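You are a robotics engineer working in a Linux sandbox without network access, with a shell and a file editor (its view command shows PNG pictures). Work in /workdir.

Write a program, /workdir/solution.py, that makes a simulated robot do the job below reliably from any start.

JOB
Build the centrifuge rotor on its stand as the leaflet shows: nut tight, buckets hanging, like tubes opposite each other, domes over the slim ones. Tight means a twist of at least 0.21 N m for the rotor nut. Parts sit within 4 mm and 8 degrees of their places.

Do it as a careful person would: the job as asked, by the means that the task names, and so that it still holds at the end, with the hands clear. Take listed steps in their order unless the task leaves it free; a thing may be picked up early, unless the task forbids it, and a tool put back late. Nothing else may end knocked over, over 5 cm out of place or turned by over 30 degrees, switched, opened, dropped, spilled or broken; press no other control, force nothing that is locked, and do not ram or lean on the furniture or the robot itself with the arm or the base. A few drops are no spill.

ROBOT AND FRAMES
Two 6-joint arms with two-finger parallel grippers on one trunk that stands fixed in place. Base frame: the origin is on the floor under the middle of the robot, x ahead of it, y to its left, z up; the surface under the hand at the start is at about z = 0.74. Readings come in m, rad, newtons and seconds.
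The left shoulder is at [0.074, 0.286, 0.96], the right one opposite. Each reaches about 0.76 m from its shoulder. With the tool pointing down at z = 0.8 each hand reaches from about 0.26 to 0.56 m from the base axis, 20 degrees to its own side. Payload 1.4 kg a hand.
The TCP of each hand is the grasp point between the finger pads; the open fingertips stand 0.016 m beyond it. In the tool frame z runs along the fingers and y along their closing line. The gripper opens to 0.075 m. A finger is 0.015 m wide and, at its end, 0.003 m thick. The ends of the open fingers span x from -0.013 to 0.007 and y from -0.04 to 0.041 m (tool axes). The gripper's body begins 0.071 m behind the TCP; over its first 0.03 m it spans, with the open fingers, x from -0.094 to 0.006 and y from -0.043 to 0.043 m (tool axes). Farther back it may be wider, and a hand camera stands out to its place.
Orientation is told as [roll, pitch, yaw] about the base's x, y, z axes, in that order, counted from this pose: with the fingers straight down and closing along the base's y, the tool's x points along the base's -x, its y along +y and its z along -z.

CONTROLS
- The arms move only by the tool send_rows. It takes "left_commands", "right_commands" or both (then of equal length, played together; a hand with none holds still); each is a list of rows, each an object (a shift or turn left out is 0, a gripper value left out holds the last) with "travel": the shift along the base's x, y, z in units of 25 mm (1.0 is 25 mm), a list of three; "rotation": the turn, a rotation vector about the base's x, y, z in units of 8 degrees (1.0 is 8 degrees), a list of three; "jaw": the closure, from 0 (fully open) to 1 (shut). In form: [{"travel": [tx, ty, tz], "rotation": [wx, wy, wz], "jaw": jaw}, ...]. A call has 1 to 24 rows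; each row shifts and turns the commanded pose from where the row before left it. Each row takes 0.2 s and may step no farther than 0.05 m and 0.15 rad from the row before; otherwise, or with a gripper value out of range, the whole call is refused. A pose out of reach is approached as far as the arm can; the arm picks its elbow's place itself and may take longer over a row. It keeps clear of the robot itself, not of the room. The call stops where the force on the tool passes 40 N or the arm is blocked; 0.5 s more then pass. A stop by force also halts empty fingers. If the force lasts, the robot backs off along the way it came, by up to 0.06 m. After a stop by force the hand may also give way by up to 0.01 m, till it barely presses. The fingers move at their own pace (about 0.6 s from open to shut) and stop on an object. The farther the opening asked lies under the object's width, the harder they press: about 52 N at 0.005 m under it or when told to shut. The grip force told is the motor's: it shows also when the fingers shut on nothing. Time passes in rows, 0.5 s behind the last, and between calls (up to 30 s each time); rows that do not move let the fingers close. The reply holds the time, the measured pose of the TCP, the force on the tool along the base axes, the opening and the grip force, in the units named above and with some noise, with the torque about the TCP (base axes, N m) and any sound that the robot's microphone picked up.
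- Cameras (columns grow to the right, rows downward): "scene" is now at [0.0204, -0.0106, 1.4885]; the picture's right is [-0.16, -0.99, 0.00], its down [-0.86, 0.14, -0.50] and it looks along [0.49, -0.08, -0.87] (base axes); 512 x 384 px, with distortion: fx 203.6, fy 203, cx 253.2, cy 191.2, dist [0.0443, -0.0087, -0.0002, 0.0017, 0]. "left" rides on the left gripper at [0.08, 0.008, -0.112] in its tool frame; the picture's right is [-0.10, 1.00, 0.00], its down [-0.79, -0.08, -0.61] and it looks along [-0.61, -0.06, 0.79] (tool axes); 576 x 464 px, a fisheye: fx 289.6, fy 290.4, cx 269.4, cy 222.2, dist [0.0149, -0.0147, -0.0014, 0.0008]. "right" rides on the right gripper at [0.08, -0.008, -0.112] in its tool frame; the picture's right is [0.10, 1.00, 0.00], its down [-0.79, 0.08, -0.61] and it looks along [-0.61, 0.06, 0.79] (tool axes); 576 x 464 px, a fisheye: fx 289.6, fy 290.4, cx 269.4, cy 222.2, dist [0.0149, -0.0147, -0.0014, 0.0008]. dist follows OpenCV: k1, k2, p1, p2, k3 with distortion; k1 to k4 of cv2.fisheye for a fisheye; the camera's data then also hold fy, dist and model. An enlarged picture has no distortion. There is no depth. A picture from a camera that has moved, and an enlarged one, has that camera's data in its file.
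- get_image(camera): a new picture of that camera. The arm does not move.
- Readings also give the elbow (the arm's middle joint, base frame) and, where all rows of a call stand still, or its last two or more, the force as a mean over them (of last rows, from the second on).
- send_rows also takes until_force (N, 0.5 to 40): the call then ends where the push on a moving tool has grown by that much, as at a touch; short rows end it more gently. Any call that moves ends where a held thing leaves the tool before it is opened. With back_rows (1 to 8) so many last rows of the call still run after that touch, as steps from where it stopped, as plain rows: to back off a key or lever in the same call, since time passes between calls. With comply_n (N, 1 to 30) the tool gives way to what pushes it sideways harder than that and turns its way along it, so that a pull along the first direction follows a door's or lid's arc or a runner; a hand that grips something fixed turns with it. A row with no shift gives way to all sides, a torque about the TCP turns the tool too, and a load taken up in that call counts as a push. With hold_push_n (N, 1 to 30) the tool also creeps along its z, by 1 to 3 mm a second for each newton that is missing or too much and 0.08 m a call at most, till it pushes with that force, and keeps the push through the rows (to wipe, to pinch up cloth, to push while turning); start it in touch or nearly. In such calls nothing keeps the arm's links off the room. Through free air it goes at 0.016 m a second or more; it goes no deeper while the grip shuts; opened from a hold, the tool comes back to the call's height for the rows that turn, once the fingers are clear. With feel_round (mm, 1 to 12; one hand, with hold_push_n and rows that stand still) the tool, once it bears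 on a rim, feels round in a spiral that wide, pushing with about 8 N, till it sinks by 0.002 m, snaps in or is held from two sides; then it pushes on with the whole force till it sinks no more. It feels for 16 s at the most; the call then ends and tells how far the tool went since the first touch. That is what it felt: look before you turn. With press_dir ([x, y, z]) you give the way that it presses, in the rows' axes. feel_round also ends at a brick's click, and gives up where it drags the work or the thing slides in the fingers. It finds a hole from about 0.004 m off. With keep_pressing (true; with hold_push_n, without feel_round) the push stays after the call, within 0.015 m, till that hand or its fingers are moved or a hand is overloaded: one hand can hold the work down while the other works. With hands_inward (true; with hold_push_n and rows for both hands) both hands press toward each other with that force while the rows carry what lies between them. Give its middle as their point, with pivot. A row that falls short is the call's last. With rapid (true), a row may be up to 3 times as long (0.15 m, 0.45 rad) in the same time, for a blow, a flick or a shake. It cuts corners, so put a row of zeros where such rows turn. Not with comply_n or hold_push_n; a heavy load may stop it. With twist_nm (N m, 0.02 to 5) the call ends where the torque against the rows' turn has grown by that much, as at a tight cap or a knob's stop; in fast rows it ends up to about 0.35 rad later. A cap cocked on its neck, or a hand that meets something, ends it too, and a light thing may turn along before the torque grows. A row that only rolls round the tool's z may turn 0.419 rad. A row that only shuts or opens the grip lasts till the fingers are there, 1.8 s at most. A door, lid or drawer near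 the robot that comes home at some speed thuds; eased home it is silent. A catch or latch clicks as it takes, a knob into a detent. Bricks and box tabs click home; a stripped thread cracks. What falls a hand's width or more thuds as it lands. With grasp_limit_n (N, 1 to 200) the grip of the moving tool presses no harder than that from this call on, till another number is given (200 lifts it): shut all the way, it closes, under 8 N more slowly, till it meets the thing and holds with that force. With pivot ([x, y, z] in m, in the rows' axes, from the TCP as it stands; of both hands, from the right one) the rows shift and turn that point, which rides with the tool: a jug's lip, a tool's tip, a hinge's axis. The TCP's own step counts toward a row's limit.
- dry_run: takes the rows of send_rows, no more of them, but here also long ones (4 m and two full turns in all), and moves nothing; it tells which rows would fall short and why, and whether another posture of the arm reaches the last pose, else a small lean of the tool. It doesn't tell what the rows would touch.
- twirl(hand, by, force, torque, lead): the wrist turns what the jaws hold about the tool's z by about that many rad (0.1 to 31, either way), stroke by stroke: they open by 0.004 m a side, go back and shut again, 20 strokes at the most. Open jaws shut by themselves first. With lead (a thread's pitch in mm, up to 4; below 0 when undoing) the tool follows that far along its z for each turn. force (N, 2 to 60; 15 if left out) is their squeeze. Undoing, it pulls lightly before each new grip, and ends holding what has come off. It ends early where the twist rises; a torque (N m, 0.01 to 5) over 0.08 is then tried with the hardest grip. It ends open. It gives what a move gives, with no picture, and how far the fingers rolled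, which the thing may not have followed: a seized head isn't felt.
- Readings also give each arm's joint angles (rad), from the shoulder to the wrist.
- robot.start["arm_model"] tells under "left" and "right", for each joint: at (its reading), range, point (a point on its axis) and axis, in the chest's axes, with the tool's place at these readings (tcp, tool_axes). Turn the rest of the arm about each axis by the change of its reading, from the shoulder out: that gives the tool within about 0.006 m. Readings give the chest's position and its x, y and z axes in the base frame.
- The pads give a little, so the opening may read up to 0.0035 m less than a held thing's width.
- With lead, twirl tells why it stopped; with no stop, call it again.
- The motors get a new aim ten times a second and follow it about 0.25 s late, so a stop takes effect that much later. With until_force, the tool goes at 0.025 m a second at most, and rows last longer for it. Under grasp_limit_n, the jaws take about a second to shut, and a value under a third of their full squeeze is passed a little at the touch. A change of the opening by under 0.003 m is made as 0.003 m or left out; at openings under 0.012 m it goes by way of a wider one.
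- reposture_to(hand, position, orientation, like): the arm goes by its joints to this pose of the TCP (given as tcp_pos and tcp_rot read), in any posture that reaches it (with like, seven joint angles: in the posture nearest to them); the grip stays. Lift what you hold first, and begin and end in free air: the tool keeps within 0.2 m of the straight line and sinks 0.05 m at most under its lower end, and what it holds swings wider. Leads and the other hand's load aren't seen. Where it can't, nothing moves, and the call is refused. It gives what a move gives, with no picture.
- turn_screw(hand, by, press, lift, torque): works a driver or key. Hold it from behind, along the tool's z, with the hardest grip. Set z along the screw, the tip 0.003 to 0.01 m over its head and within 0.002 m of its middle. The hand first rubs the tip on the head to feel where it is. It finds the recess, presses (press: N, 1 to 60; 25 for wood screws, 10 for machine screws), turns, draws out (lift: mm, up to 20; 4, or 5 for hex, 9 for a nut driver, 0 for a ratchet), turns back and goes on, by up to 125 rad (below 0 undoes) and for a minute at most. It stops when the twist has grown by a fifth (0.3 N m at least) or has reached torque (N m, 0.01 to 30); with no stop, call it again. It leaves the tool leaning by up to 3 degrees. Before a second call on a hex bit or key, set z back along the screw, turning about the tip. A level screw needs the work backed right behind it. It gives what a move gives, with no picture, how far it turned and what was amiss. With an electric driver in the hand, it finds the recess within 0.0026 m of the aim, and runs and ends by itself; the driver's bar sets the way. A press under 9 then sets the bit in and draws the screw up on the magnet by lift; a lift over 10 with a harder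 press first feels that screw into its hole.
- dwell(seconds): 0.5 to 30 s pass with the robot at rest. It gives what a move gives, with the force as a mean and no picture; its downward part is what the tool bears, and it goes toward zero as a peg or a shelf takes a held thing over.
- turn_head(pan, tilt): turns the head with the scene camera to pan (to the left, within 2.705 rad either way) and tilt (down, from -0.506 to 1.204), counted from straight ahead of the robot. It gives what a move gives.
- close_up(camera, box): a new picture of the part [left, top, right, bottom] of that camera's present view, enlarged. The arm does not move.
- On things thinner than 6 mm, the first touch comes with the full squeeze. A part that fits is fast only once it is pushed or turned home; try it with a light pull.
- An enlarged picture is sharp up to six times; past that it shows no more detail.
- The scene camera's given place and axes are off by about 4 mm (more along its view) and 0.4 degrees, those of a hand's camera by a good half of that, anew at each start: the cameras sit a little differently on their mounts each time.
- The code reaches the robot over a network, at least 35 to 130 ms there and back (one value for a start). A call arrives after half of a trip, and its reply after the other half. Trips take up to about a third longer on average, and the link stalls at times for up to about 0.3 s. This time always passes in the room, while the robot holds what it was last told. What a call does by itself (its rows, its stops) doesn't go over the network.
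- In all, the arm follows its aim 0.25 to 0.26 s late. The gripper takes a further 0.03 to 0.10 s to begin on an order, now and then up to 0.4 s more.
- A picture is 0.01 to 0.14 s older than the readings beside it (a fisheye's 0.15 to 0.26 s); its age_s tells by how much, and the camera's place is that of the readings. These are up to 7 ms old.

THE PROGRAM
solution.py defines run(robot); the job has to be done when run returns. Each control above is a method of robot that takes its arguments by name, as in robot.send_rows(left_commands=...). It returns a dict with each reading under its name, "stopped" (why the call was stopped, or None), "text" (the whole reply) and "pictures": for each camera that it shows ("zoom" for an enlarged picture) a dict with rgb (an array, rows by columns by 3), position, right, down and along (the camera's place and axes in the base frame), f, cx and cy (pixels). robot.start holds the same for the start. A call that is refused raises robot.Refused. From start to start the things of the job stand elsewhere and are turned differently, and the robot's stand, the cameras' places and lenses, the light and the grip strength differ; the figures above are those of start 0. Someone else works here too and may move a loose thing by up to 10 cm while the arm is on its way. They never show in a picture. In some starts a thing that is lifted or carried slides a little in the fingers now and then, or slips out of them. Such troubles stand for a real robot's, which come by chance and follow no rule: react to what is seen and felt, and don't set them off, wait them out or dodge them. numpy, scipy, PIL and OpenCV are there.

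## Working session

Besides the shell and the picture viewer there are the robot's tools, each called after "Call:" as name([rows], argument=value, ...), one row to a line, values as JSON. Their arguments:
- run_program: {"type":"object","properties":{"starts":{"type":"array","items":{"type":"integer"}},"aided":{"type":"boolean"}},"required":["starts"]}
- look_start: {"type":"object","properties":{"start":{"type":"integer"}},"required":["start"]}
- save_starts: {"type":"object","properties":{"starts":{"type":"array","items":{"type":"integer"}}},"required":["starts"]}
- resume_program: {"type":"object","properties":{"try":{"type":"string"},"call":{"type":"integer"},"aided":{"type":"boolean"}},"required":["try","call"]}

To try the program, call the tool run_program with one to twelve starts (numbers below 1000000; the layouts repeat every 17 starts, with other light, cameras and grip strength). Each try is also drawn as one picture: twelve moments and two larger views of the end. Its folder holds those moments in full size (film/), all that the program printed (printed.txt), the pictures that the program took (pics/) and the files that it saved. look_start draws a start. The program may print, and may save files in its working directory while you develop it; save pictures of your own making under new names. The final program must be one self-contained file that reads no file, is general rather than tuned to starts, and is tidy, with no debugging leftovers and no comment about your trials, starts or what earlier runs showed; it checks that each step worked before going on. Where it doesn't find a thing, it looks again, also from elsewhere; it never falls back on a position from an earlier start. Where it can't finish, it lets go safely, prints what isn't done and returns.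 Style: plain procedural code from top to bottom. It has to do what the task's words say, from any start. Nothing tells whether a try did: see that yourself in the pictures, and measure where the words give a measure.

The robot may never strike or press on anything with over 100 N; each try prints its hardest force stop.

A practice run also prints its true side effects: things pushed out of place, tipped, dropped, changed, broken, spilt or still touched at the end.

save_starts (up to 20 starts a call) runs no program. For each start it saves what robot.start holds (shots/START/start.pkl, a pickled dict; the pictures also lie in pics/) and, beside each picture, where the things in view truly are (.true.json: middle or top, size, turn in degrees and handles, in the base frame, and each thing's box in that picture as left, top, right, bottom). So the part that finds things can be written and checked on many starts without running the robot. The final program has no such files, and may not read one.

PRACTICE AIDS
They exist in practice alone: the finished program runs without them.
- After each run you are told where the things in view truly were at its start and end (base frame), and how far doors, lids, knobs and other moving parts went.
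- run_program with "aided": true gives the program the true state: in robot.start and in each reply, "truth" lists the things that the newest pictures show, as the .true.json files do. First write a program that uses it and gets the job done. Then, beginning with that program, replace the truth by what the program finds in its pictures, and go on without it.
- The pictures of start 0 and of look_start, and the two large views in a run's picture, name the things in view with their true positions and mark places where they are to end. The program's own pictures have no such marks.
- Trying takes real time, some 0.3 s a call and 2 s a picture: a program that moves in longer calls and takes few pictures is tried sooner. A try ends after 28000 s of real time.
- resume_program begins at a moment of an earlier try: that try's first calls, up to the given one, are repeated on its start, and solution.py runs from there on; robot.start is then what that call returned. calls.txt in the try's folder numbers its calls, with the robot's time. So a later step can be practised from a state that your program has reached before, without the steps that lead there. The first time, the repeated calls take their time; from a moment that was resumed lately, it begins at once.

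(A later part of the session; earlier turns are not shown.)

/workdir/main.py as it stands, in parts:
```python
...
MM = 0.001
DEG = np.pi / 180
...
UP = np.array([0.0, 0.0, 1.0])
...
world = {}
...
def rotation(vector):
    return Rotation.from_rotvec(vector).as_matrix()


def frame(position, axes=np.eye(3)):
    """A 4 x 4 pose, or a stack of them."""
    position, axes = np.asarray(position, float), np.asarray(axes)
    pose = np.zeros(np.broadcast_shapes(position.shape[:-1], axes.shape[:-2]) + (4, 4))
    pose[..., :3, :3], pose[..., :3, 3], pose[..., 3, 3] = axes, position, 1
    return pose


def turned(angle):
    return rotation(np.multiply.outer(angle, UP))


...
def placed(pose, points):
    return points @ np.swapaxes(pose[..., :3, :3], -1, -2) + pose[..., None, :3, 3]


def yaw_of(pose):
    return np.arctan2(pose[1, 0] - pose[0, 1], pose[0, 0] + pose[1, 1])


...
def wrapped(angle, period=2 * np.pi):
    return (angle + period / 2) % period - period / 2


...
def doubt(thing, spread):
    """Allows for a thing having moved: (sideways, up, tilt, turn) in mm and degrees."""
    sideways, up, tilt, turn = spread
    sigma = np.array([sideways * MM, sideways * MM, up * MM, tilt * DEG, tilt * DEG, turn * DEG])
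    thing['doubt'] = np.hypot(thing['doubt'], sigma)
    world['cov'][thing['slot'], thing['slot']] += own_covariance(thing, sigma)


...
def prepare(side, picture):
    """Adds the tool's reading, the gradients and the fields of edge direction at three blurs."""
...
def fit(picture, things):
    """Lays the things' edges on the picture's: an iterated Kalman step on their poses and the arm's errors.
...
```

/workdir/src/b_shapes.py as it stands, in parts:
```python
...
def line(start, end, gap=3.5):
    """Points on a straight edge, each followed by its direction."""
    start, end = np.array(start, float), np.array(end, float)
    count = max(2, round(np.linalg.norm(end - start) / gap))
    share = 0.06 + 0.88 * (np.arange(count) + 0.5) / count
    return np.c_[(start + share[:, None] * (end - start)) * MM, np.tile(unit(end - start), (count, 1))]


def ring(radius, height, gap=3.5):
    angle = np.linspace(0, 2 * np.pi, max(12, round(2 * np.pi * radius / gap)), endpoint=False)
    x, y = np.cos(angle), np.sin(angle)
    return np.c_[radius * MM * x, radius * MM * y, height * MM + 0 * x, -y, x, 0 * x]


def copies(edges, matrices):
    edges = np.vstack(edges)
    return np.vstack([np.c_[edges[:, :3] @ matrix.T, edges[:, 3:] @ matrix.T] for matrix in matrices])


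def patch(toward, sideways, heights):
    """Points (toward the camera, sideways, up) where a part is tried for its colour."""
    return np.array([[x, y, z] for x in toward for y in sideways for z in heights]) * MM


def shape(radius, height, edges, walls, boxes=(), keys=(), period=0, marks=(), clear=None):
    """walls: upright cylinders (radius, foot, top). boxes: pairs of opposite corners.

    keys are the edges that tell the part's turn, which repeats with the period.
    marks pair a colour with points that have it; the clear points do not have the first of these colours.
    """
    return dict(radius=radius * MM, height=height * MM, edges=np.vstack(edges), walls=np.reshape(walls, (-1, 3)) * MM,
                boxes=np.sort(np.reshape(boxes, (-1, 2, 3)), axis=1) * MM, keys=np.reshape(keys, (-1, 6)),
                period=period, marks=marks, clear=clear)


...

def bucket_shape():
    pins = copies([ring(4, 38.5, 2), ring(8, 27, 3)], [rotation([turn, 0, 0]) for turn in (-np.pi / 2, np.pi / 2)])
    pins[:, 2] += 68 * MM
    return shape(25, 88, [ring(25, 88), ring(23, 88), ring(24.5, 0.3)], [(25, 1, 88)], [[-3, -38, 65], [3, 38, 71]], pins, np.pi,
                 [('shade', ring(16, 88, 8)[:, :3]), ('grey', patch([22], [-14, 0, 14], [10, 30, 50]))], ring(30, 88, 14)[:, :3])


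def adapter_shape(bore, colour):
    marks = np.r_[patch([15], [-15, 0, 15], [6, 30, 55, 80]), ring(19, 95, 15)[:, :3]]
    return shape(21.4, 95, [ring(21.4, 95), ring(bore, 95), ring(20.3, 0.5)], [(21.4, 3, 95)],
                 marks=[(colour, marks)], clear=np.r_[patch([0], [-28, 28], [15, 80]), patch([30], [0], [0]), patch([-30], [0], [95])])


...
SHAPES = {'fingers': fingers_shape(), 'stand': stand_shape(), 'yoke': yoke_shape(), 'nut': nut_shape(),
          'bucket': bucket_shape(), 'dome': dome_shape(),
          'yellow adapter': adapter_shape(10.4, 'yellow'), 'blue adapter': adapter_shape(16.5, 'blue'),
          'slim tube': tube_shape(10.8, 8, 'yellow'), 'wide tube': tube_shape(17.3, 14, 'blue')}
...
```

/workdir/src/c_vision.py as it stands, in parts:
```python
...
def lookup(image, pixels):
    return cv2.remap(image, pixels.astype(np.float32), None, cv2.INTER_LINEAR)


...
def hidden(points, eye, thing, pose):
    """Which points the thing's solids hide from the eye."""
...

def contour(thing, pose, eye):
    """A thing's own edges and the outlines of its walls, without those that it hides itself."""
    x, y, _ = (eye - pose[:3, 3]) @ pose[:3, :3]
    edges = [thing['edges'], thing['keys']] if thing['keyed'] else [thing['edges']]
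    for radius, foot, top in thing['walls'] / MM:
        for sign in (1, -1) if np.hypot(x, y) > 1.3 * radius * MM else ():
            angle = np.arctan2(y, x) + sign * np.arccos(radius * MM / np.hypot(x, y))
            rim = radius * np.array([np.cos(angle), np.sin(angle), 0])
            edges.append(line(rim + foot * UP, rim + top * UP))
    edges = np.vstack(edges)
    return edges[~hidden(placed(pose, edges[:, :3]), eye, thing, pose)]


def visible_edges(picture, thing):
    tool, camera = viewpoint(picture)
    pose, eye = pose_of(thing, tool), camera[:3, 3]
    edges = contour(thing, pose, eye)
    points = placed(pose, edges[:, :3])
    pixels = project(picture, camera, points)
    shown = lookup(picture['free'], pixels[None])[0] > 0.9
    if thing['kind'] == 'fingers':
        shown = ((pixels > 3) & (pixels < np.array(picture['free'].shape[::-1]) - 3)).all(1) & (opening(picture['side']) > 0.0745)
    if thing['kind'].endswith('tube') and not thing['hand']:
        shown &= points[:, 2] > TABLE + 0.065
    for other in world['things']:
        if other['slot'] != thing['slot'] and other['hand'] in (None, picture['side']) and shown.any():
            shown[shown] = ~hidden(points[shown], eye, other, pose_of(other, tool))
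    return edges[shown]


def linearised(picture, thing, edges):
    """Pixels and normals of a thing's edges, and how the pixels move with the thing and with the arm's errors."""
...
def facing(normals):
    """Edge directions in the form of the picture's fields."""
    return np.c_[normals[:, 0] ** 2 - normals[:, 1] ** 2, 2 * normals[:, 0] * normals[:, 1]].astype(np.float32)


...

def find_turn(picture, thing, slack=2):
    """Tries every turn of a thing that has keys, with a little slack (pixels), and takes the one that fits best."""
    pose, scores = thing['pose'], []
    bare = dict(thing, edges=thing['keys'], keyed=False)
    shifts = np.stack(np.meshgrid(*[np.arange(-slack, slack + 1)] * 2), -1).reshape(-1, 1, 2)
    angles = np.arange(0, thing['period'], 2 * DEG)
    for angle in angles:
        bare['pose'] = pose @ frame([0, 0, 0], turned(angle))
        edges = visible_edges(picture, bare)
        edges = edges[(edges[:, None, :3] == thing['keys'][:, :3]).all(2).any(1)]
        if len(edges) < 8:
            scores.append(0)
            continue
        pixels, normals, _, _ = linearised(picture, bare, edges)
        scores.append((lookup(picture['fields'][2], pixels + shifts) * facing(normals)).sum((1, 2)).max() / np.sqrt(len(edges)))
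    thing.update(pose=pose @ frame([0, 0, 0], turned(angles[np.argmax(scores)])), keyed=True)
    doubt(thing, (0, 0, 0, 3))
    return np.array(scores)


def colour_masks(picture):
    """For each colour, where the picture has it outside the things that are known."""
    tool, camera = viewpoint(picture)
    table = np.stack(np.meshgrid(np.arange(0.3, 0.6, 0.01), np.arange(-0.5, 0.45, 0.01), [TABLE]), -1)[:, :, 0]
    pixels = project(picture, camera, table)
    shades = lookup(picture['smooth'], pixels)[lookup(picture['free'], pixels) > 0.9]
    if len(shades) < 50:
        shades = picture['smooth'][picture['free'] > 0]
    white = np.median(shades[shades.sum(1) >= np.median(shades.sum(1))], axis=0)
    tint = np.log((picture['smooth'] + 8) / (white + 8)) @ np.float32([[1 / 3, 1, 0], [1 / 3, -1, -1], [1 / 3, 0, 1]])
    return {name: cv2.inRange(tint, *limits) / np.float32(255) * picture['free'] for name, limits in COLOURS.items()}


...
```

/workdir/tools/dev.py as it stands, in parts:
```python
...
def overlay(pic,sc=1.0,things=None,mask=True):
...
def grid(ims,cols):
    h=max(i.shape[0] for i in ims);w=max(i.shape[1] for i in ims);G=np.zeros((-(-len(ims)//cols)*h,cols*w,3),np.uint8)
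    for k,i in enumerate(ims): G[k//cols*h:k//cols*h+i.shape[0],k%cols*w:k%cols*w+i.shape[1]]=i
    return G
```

View /workdir/view/a.png

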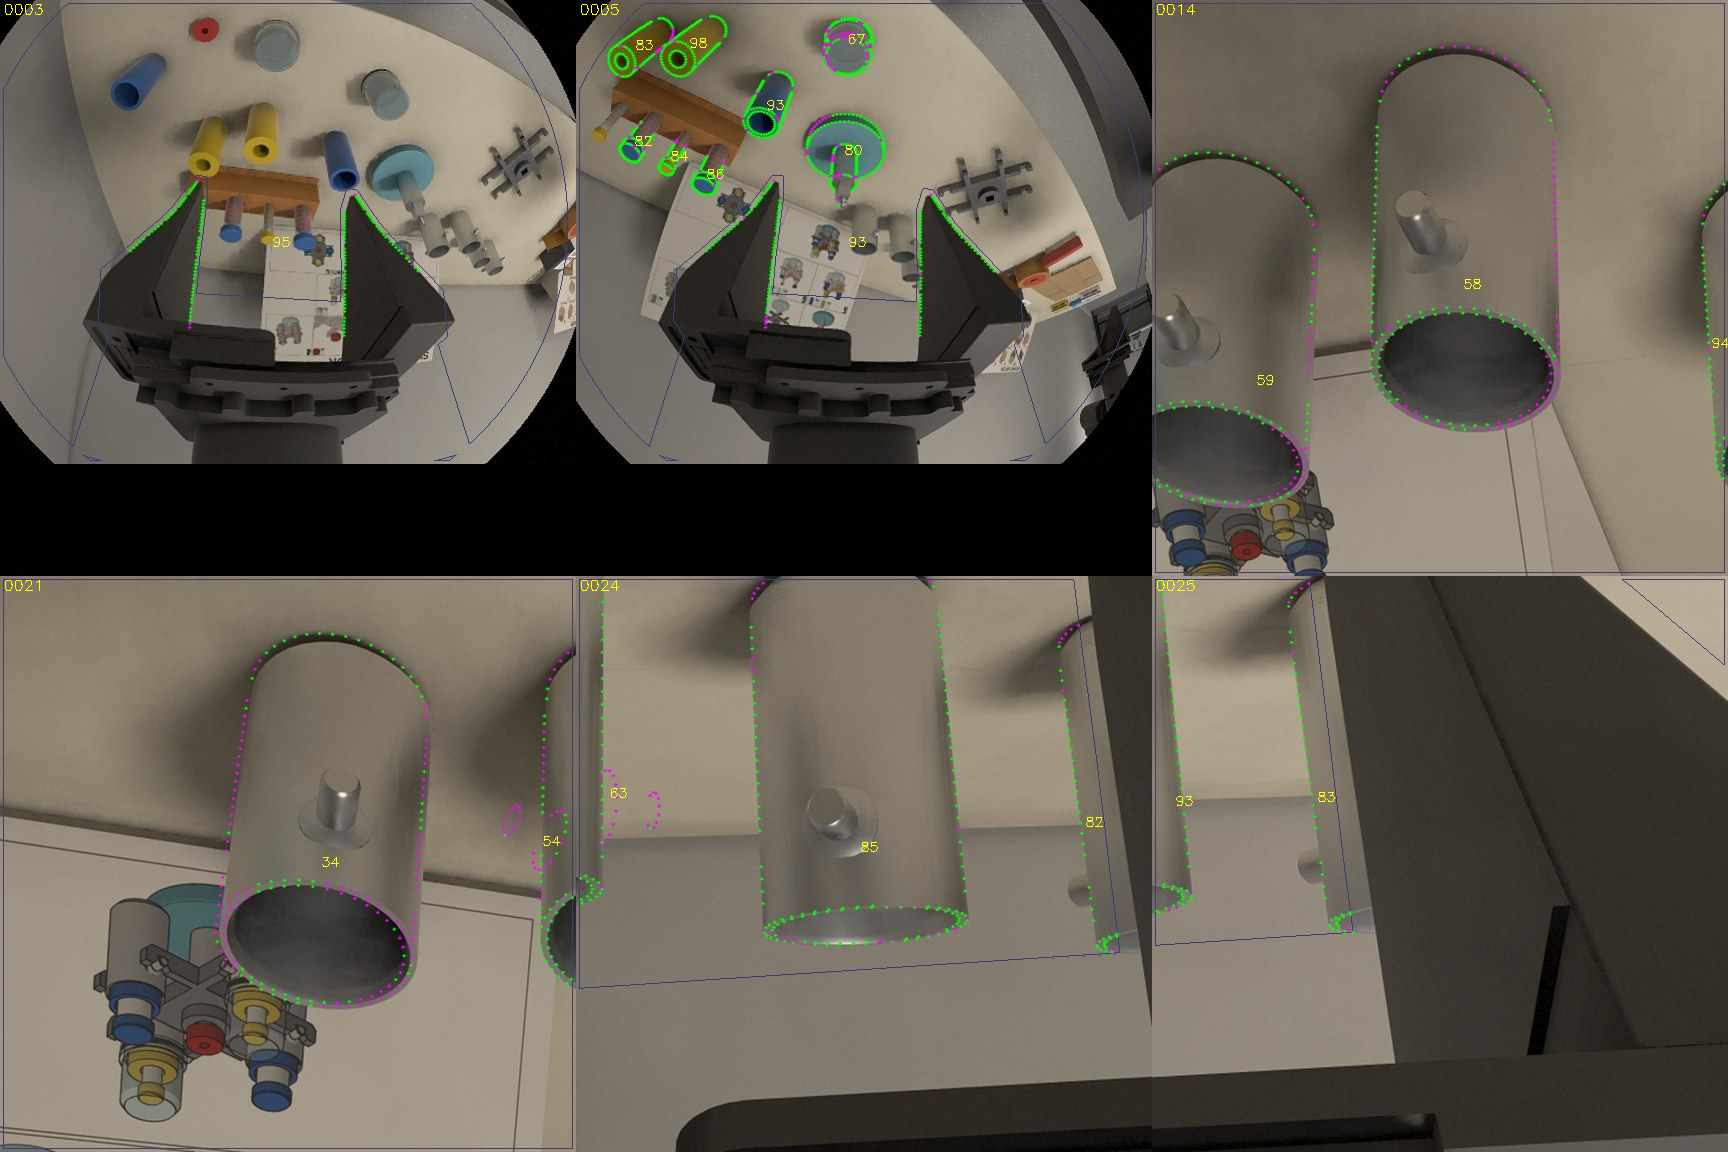

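```bash
cd /workdir && ls runs/009_start0/pics | head -50; ls runs/009_start0/ck; cat runs/009_start0/pics/014*.json; cat tools/build.py; cat runs/009_start0/printed.txt | tail -20
```

```text
000_left.json
000_left.png
000_right.json
000_right.png
000_scene.json
000_scene.png
003_right.json
003_right.png
006_right.json
006_right.png
007_zoom.json
007_zoom.png
012_left.json
012_left.png
014_left.json
014_left.png
017_left.json
017_left.png
018_zoom.json
018_zoom.png
020_left.json
020_left.png
023_left.json
023_left.png
025_left.json
025_left.png
026_zoom.json
026_zoom.png
029_left.json
029_left.png
030_zoom.json
030_zoom.png
031_zoom.json
031_zoom.png
032_zoom.json
032_zoom.png
034_zoom.json
034_zoom.png
037_zoom.json
037_zoom.png
045_zoom.json
045_zoom.png
048_zoom.json
048_zoom.png
052_zoom.json
052_zoom.png
055_zoom.json
055_zoom.png
059_zoom.json
059_zoom.png
21.pkl
32.pkl
{"position": [0.2388, 0.1725, 1.1021], "right": [0.5261, 0.8503, -0.0156], "down": [0.495, -0.2913, 0.8187], "along": [0.6915, -0.4384, -0.5741], "f": 289.6, "cx": 269.4, "cy": 222.2, "fy": 290.4, "dist": [0.0149, -0.0147, -0.0014, 0.0008], "model": "fisheye", "age_s": 0.201}import glob
open('/workdir/main.py','w').write(''.join(open(f).read() for f in sorted(glob.glob('/workdir/src/*.py'))).rstrip()+'\n')
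Traceback (most recent call last):
  File "solution.py", line 6, in run
    M.mount_yoke(); checkpoint()
    ~~~~~~~~~~~~^^
  File "/workdir/main.py", line 1107, in mount_yoke
    fill([seat('yoke', stand, 85, [0, 0, 0])], ['left', 'right'])
    ~~~~^^^^^^^^^^^^^^^^^^^^^^^^^^^^^^^^^^^^^^^^^^^^^^^^^^^^^^^^^
  File "/workdir/main.py", line 1085, in fill
    set_in(plan)
    ~~~~~~^^^^^^
  File "/workdir/tools/hook.py", line 50, in g
    M.world['plan']=plan; r=f(plan); log('== %s -> %s'%(name,r))
                            ~^^^^^^
  File "/workdir/main.py", line 1044, in set_in
    raise Unfinished('jam')
main.Unfinished: jam
```

```bash
cd /workdir && df -h . | tail -1 && python - <<'E'
import re
p='src/b_shapes.py'; s=open(p).read()
s=s.replace('''    pins = copies([ring(4, 38.5, 2), ring(8, 27, 3)], [rotation([turn, 0, 0]) for turn in (-np.pi / 2, np.pi / 2)])
''','''    pins = copies([ring(3.7, 39, 1.2), ring(8, 27, 2)], [rotation([turn, 0, 0]) for turn in (-np.pi / 2, np.pi / 2)])
''')
open(p,'w').write(s)
E
python tools/build.py
cat > tools/t_turn.py <<'E'
from dev import *
import json,glob
def load(f):
    p=json.load(open(f[:-4]+'.json')); p['rgb']=cv2.imread(f)[:,:,::-1].copy(); return p
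ims=[]
for n,k in (('018',15),('018',18),('026',18),('030',16)):
    M.world.update(pickle.load(open('../runs/009_start0/ck/21.pkl','rb')))
    for t in M.world['things']: t.update({k:v for k,v in M.SHAPES[t['kind']].items()})
    t=[t for t in M.world['things'] if t['slot'].start//6-9==k][0]
    t['keyed']=False
    pic=M.prepare('left',load('../runs/009_start0/pics/%s_zoom.png'%n))
    M.doubt(t,(3,1,0.3,0)); M.fit(pic,[t])
    t['keyed']=True; t['pose']=M.frame(t['pose'][:3,3],M.turned(np.radians({15:-85,18:-92,16:-71}[k])))
    ims.append(overlay(pic,1.5,[t]))
cv2.imwrite('../view/a.png',grid(ims,2))
E
cd tools && python t_turn.py
```

```text
/dev/vda        252G  1.7G   80G   3% /
```

View /workdir/view/a.png

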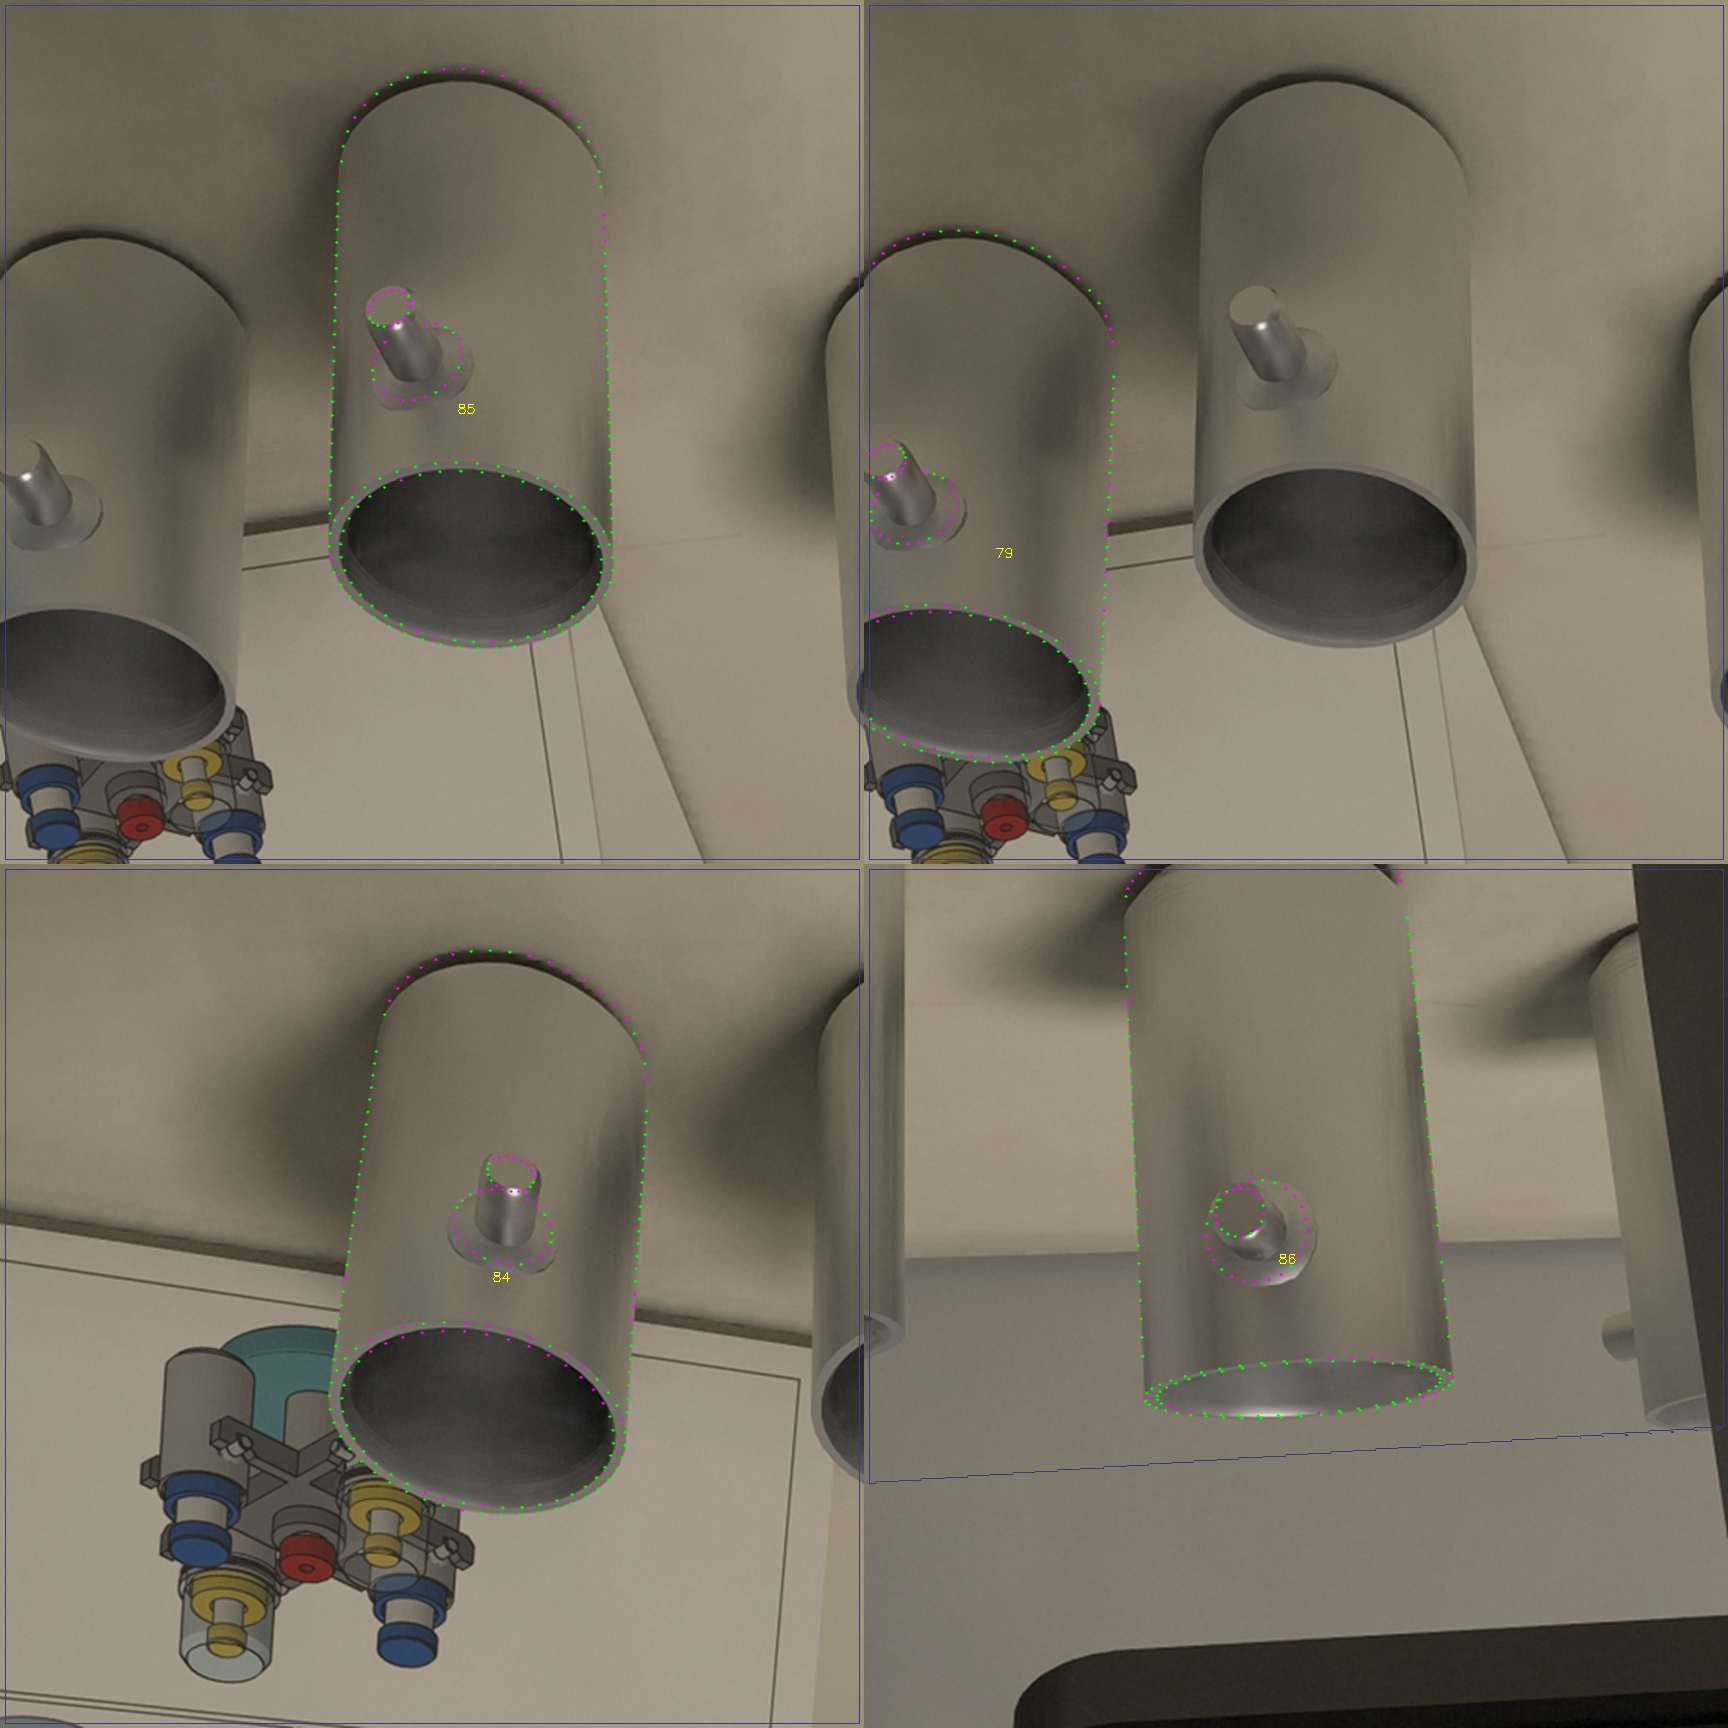

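```bash
cd /workdir && python - <<'E'
p='src/b_shapes.py'; s=open(p).read()
s=s.replace('''def shape(radius, height, edges, walls, boxes=(), keys=(), period=0, marks=(), clear=None):
    """walls: upright cylinders (radius, foot, top). boxes: pairs of opposite corners.

    keys are the edges that tell the part's turn, which repeats with the period.
''','''def shape(radius, height, edges, walls, boxes=(), keys=(), period=0, marks=(), clear=None, pins=()):
    """walls: upright cylinders (radius, foot, top). boxes: pairs of opposite corners. pins: poses of trunnion pins.

    keys are the edges that tell the part's turn, which repeats with the period.
''')
s=s.replace("period=period, marks=marks, clear=clear)","period=period, marks=marks, clear=clear, pins=pins)")
a=s.index('def bucket_shape'); b=s.index('def adapter_shape')
s=s[:a]+'''def bucket_shape():
    pins = [frame([0, 0, 68 * MM], rotation([turn, 0, 0])) for turn in (-np.pi / 2, np.pi / 2)]
    keys = np.vstack([moved(pin, np.r_[ring(4, 39, 1.5), ring(9, 26.7, 2.5)]) for pin in pins])
    return shape(25, 88, [ring(25, 88), ring(23, 88), ring(24.5, 0.3)], [(25, 1, 88)], [[-3, -38, 65], [3, 38, 71]], keys, np.pi,
                 [('shade', ring(16, 88, 8)[:, :3]), ('grey', patch([22], [-14, 0, 14], [10, 30, 50]))],
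                 ring(30, 88, 14)[:, :3], pins)


'''+s[b:]
s=s.replace('''def copies(edges, matrices):
    edges = np.vstack(edges)
    return np.vstack([np.c_[edges[:, :3] @ matrix.T, edges[:, 3:] @ matrix.T] for matrix in matrices])
''','''def outline(eye, radius, foot, top, gap=3.5):
    """The two sides of an upright cylinder as the eye sees them."""
    sides = [np.zeros((0, 6))]
    for sign in (1, -1) if np.hypot(*eye[:2]) > 1.3 * radius * MM else ():
        angle = np.arctan2(eye[1], eye[0]) + sign * np.arccos(radius * MM / np.hypot(*eye[:2]))
        rim = radius * np.array([np.cos(angle), np.sin(angle), 0])
        sides.append(line(rim + foot * UP, rim + top * UP, gap))
    return np.vstack(sides)


def moved(pose, edges):
    return np.c_[placed(pose, edges[:, :3]), edges[:, 3:] @ pose[:3, :3].T]


def copies(edges, matrices):
    return np.vstack([moved(frame([0, 0, 0], matrix), np.vstack(edges)) for matrix in matrices])
''')
open(p,'w').write(s)

p='src/c_vision.py'; s=open(p).read()
a=s.index('def contour'); b=s.index('def visible_edges')
s=s[:a]+'''def contour(thing, pose, eye, keys_only):
    """A thing's own edges and the outlines of its walls, without those that it hides itself."""
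    local = (eye - pose[:3, 3]) @ pose[:3, :3]
    edges = [] if keys_only else [thing['edges']] + [outline(local, *wall) for wall in thing['walls'] / MM]
    if thing['keyed'] or keys_only:
        edges += [thing['keys']] + [moved(pin, outline((local - pin[:3, 3]) @ pin[:3, :3], 4, 27, 39, 1.2)) for pin in thing['pins']]
    edges = np.vstack(edges)
    return edges[~hidden(placed(pose, edges[:, :3]), eye, thing, pose)]


'''+s[b:]
s=s.replace('def visible_edges(picture, thing):','def visible_edges(picture, thing, keys_only=False):').replace('edges = contour(thing, pose, eye)','edges = contour(thing, pose, eye, keys_only)')
a=s.index('def find_turn'); b=s.index('def colour_masks')
s=s[:a]+'''def find_turn(picture, thing, slack=2):
    """Tries every turn of a thing that has keys, with a little slack (pixels), and takes the one that fits best.

    A pin counts only for what it shows beyond the plain wall below it.
    """
    shifts = np.stack(np.meshgrid(*[np.arange(-slack, slack + 1)] * 2), -1).reshape(-1, 1, 2)
    poses = [thing['pose'] @ frame([0, 0, 0], turned(angle)) for angle in np.arange(0, thing['period'], 2 * DEG)]
    scores = np.zeros(len(poses))
    for k, pose in enumerate(poses):
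        trial = dict(thing, pose=pose)
        edges = visible_edges(picture, trial, keys_only=True)
        for drop, weight in ((0, 1), (24, -0.5), (36, -0.5))[:3 if thing['pins'] else 1] if len(edges) > 8 else ():
            pixels, normals, _, _ = linearised(picture, trial, edges - np.r_[drop * MM * UP, 0, 0, 0])
            found = lookup(picture['fields'][2], pixels + shifts) * facing(normals)
            scores[k] += weight * found.sum((1, 2)).max() / np.sqrt(len(edges))
    thing.update(pose=poses[scores.argmax()], keyed=True)
    doubt(thing, (0, 0, 0, 3))
    return scores


'''+s[b:]
open(p,'w').write(s)
E
python tools/build.py
cat > tools/t_turn.py <<'E'
from dev import *
import json,glob
def load(f):
    p=json.load(open(f[:-4]+'.json')); p['rgb']=cv2.imread(f)[:,:,::-1].copy(); return p
ims=[]
for n,k in (('018',15),('018',18),('026',18),('030',16),('032',18),('034',18),('034',15),('034',16),('034',17),('025',15),('025',16),('025',17),('025',18)):
    M.world.update(pickle.load(open('../runs/009_start0/ck/21.pkl','rb')))
    for t in M.world['things']: t.update({k:v for k,v in M.SHAPES[t['kind']].items()})
    t=[t for t in M.world['things'] if t['slot'].start//6-9==k][0]
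    t['keyed']=False;t['pose']=M.frame(t['pose'][:3,3])
    pic=M.prepare('left',load(glob.glob('../runs/009_start0/pics/%s_*.png'%n)[0]))
    M.doubt(t,(3,1,0.3,0)); M.fit(pic,[t]); m=t['match']
    t0=time.time(); sc=M.find_turn(pic,t); dt=time.time()-t0; y0=np.degrees(M.yaw_of(t['pose'])); M.fit(pic,[t])
    tr={15:-85,18:-92,16:-71,17:-120}[k]; i=sc.argmax(); far=np.abs(M.wrapped((np.arange(len(sc))-i)*2.,180))>14
    print(n,k,int(pic['f']),m,'err',M.wrapped(y0-tr,180).round(1),M.wrapped(np.degrees(M.yaw_of(t['pose']))-tr,180).round(1),'best %.2f next %.2f'%(sc.max(),sc[far].max()),'%.2fs'%dt)
    ims.append(overlay(pic,1.5,[t]))
cv2.imwrite('../view/a.png',grid(ims[:4],2))
E
cd tools && python t_turn.py
```

```text
018 15 1405 0.8766233766233766 err 1.0 1.8 best 0.86 next 0.54 0.45s
018 18 1405 0.7924528301886793 err -2.0 -1.3 best 0.80 next 0.55 0.42s
026 18 1444 0.8496732026143791 err -2.0 1.1 best 0.78 next 0.59 0.43s
030 16 1495 0.8581560283687943 err 71.0 67.8 best 0.74 next 0.72 0.44s
032 18 1157 0.9142857142857143 err 68.0 68.0 best 0.20 next 0.18 0.27s
034 18 334 0.7222222222222222 err -88.0 -88.0 best 0.00 next 0.00 0.06s
034 15 334 0.3103448275862069 err 59.0 59.0 best 0.70 next 0.49 0.32s
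034 16 334 0.8596491228070176 err -7.0 -7.6 best 0.23 next 0.23 0.22s
034 17 334 0.68 err -60.0 -60.0 best 0.00 next 0.00 0.06s
025 15 289 0.8831168831168831 err 1.0 1.0 best 0.62 next 0.50 0.46s
025 16 289 0.9155844155844156 err 13.0 8.9 best 0.67 next 0.61 0.45s
025 17 289 0.8130841121495327 err 4.0 1.1 best 1.29 next 0.96 0.45s
025 18 289 0.8104575163398693 err -2.0 -3.2 best 0.41 next 0.35 0.45s
```

```bash
cd /workdir && cat > tools/t_turn2.py <<'E'
from dev import *
import json,glob
def load(f):
    p=json.load(open(f[:-4]+'.json')); p['rgb']=cv2.imread(f)[:,:,::-1].copy(); return p
def resp(pic,pix,nor,win,thr):
    steps=np.arange(-win,win+.1,1.)
    pr=pix[:,None]+nor[:,None]*steps[:,None]
    gx,gy=M.lookup(pic['gx'],pr),M.lookup(pic['gy'],pr); nx,ny=nor.T[:,:,None,None]
    ac,al=np.linalg.norm(gx*nx+gy*ny,axis=2),np.linalg.norm(gy*nx-gx*ny,axis=2)
    v=(ac-1.5*al).max(1).clip(0)
    return v/(v+thr)
def curves(pic,t):
    out=[]
    for a in np.arange(0,180,3):
        tr=dict(t,pose=t['pose']@M.frame([0,0,0],M.turned(np.radians(a))))
        e=M.visible_edges(pic,tr,True)
        if len(e)<8: out.append([0]*4); continue
        L=[M.linearised(pic,tr,e-np.r_[0,0,d*1e-3,0,0,0])[:2] for d in (0,22,34)]
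        row=[]
        for win,thr in((1,.01),(2,.01),(2,.02),(1,.03)):
            r=[resp(pic,*l,win,thr) for l in L]
            row.append((r[0]-np.maximum(r[1],r[2])).sum()/np.sqrt(len(e)))
        out.append(row)
    return np.array(out)
for n,k in (('018',15),('018',18),('026',18),('030',16),('025',15),('025',16),('025',17),('025',18)):
    M.world.update(pickle.load(open('../runs/009_start0/ck/21.pkl','rb')))
    for t in M.world['things']: t.update({k:v for k,v in M.SHAPES[t['kind']].items()})
    t=[t for t in M.world['things'] if t['slot'].start//6-9==k][0]
    t['keyed']=False;t['pose']=M.frame(t['pose'][:3,3])
    pic=M.prepare('left',load(glob.glob('../runs/009_start0/pics/%s_*.png'%n)[0]))
    M.doubt(t,(3,1,0.3,0)); M.fit(pic,[t]); m=t['match']
    C=curves(pic,t); tr={15:-85,18:-92,16:-71,17:-120}[k]; s=''
    for c in C.T:
        i=c.argmax(); far=np.abs(M.wrapped((np.arange(len(c))-i)*3.,180))>14
        s+=' | err %4.0f %.2f/%.2f'%(M.wrapped(i*3-tr,180),c.max(),c[far].max())
    print(n,k,int(pic['f']),s)
E
cd tools && python t_turn2.py
```

```text
018 15 1405  | err    1 2.57/0.52 | err    1 2.66/0.43 | err    1 2.81/0.57 | err    1 2.49/0.65
018 18 1405  | err   -1 2.37/1.21 | err   -1 2.73/1.33 | err   -1 2.73/1.46 | err   -1 2.24/1.29
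026 18 1444  | err   -1 2.53/0.71 | err   -1 2.82/0.69 | err   -1 2.82/0.96 | err   -1 2.35/0.98
030 16 1495  | err   -1 3.39/0.44 | err   -1 3.34/0.37 | err   -1 3.18/0.70 | err   -1 2.71/0.64
025 15 289  | err   -2 2.70/0.29 | err   -2 3.18/0.70 | err   -2 3.06/0.89 | err   -2 2.30/0.42
025 16 289  | err   -1 1.10/0.34 | err   -1 1.55/0.72 | err   -1 1.64/0.43 | err   -1 1.19/0.51
025 17 289  | err    6 3.33/1.63 | err    3 3.46/2.43 | err    3 3.38/2.33 | err    6 3.15/1.40
025 18 289  | err   -1 1.84/-0.15 | err   -1 1.69/0.27 | err   -1 1.94/0.51 | err   -1 1.85/0.26
```

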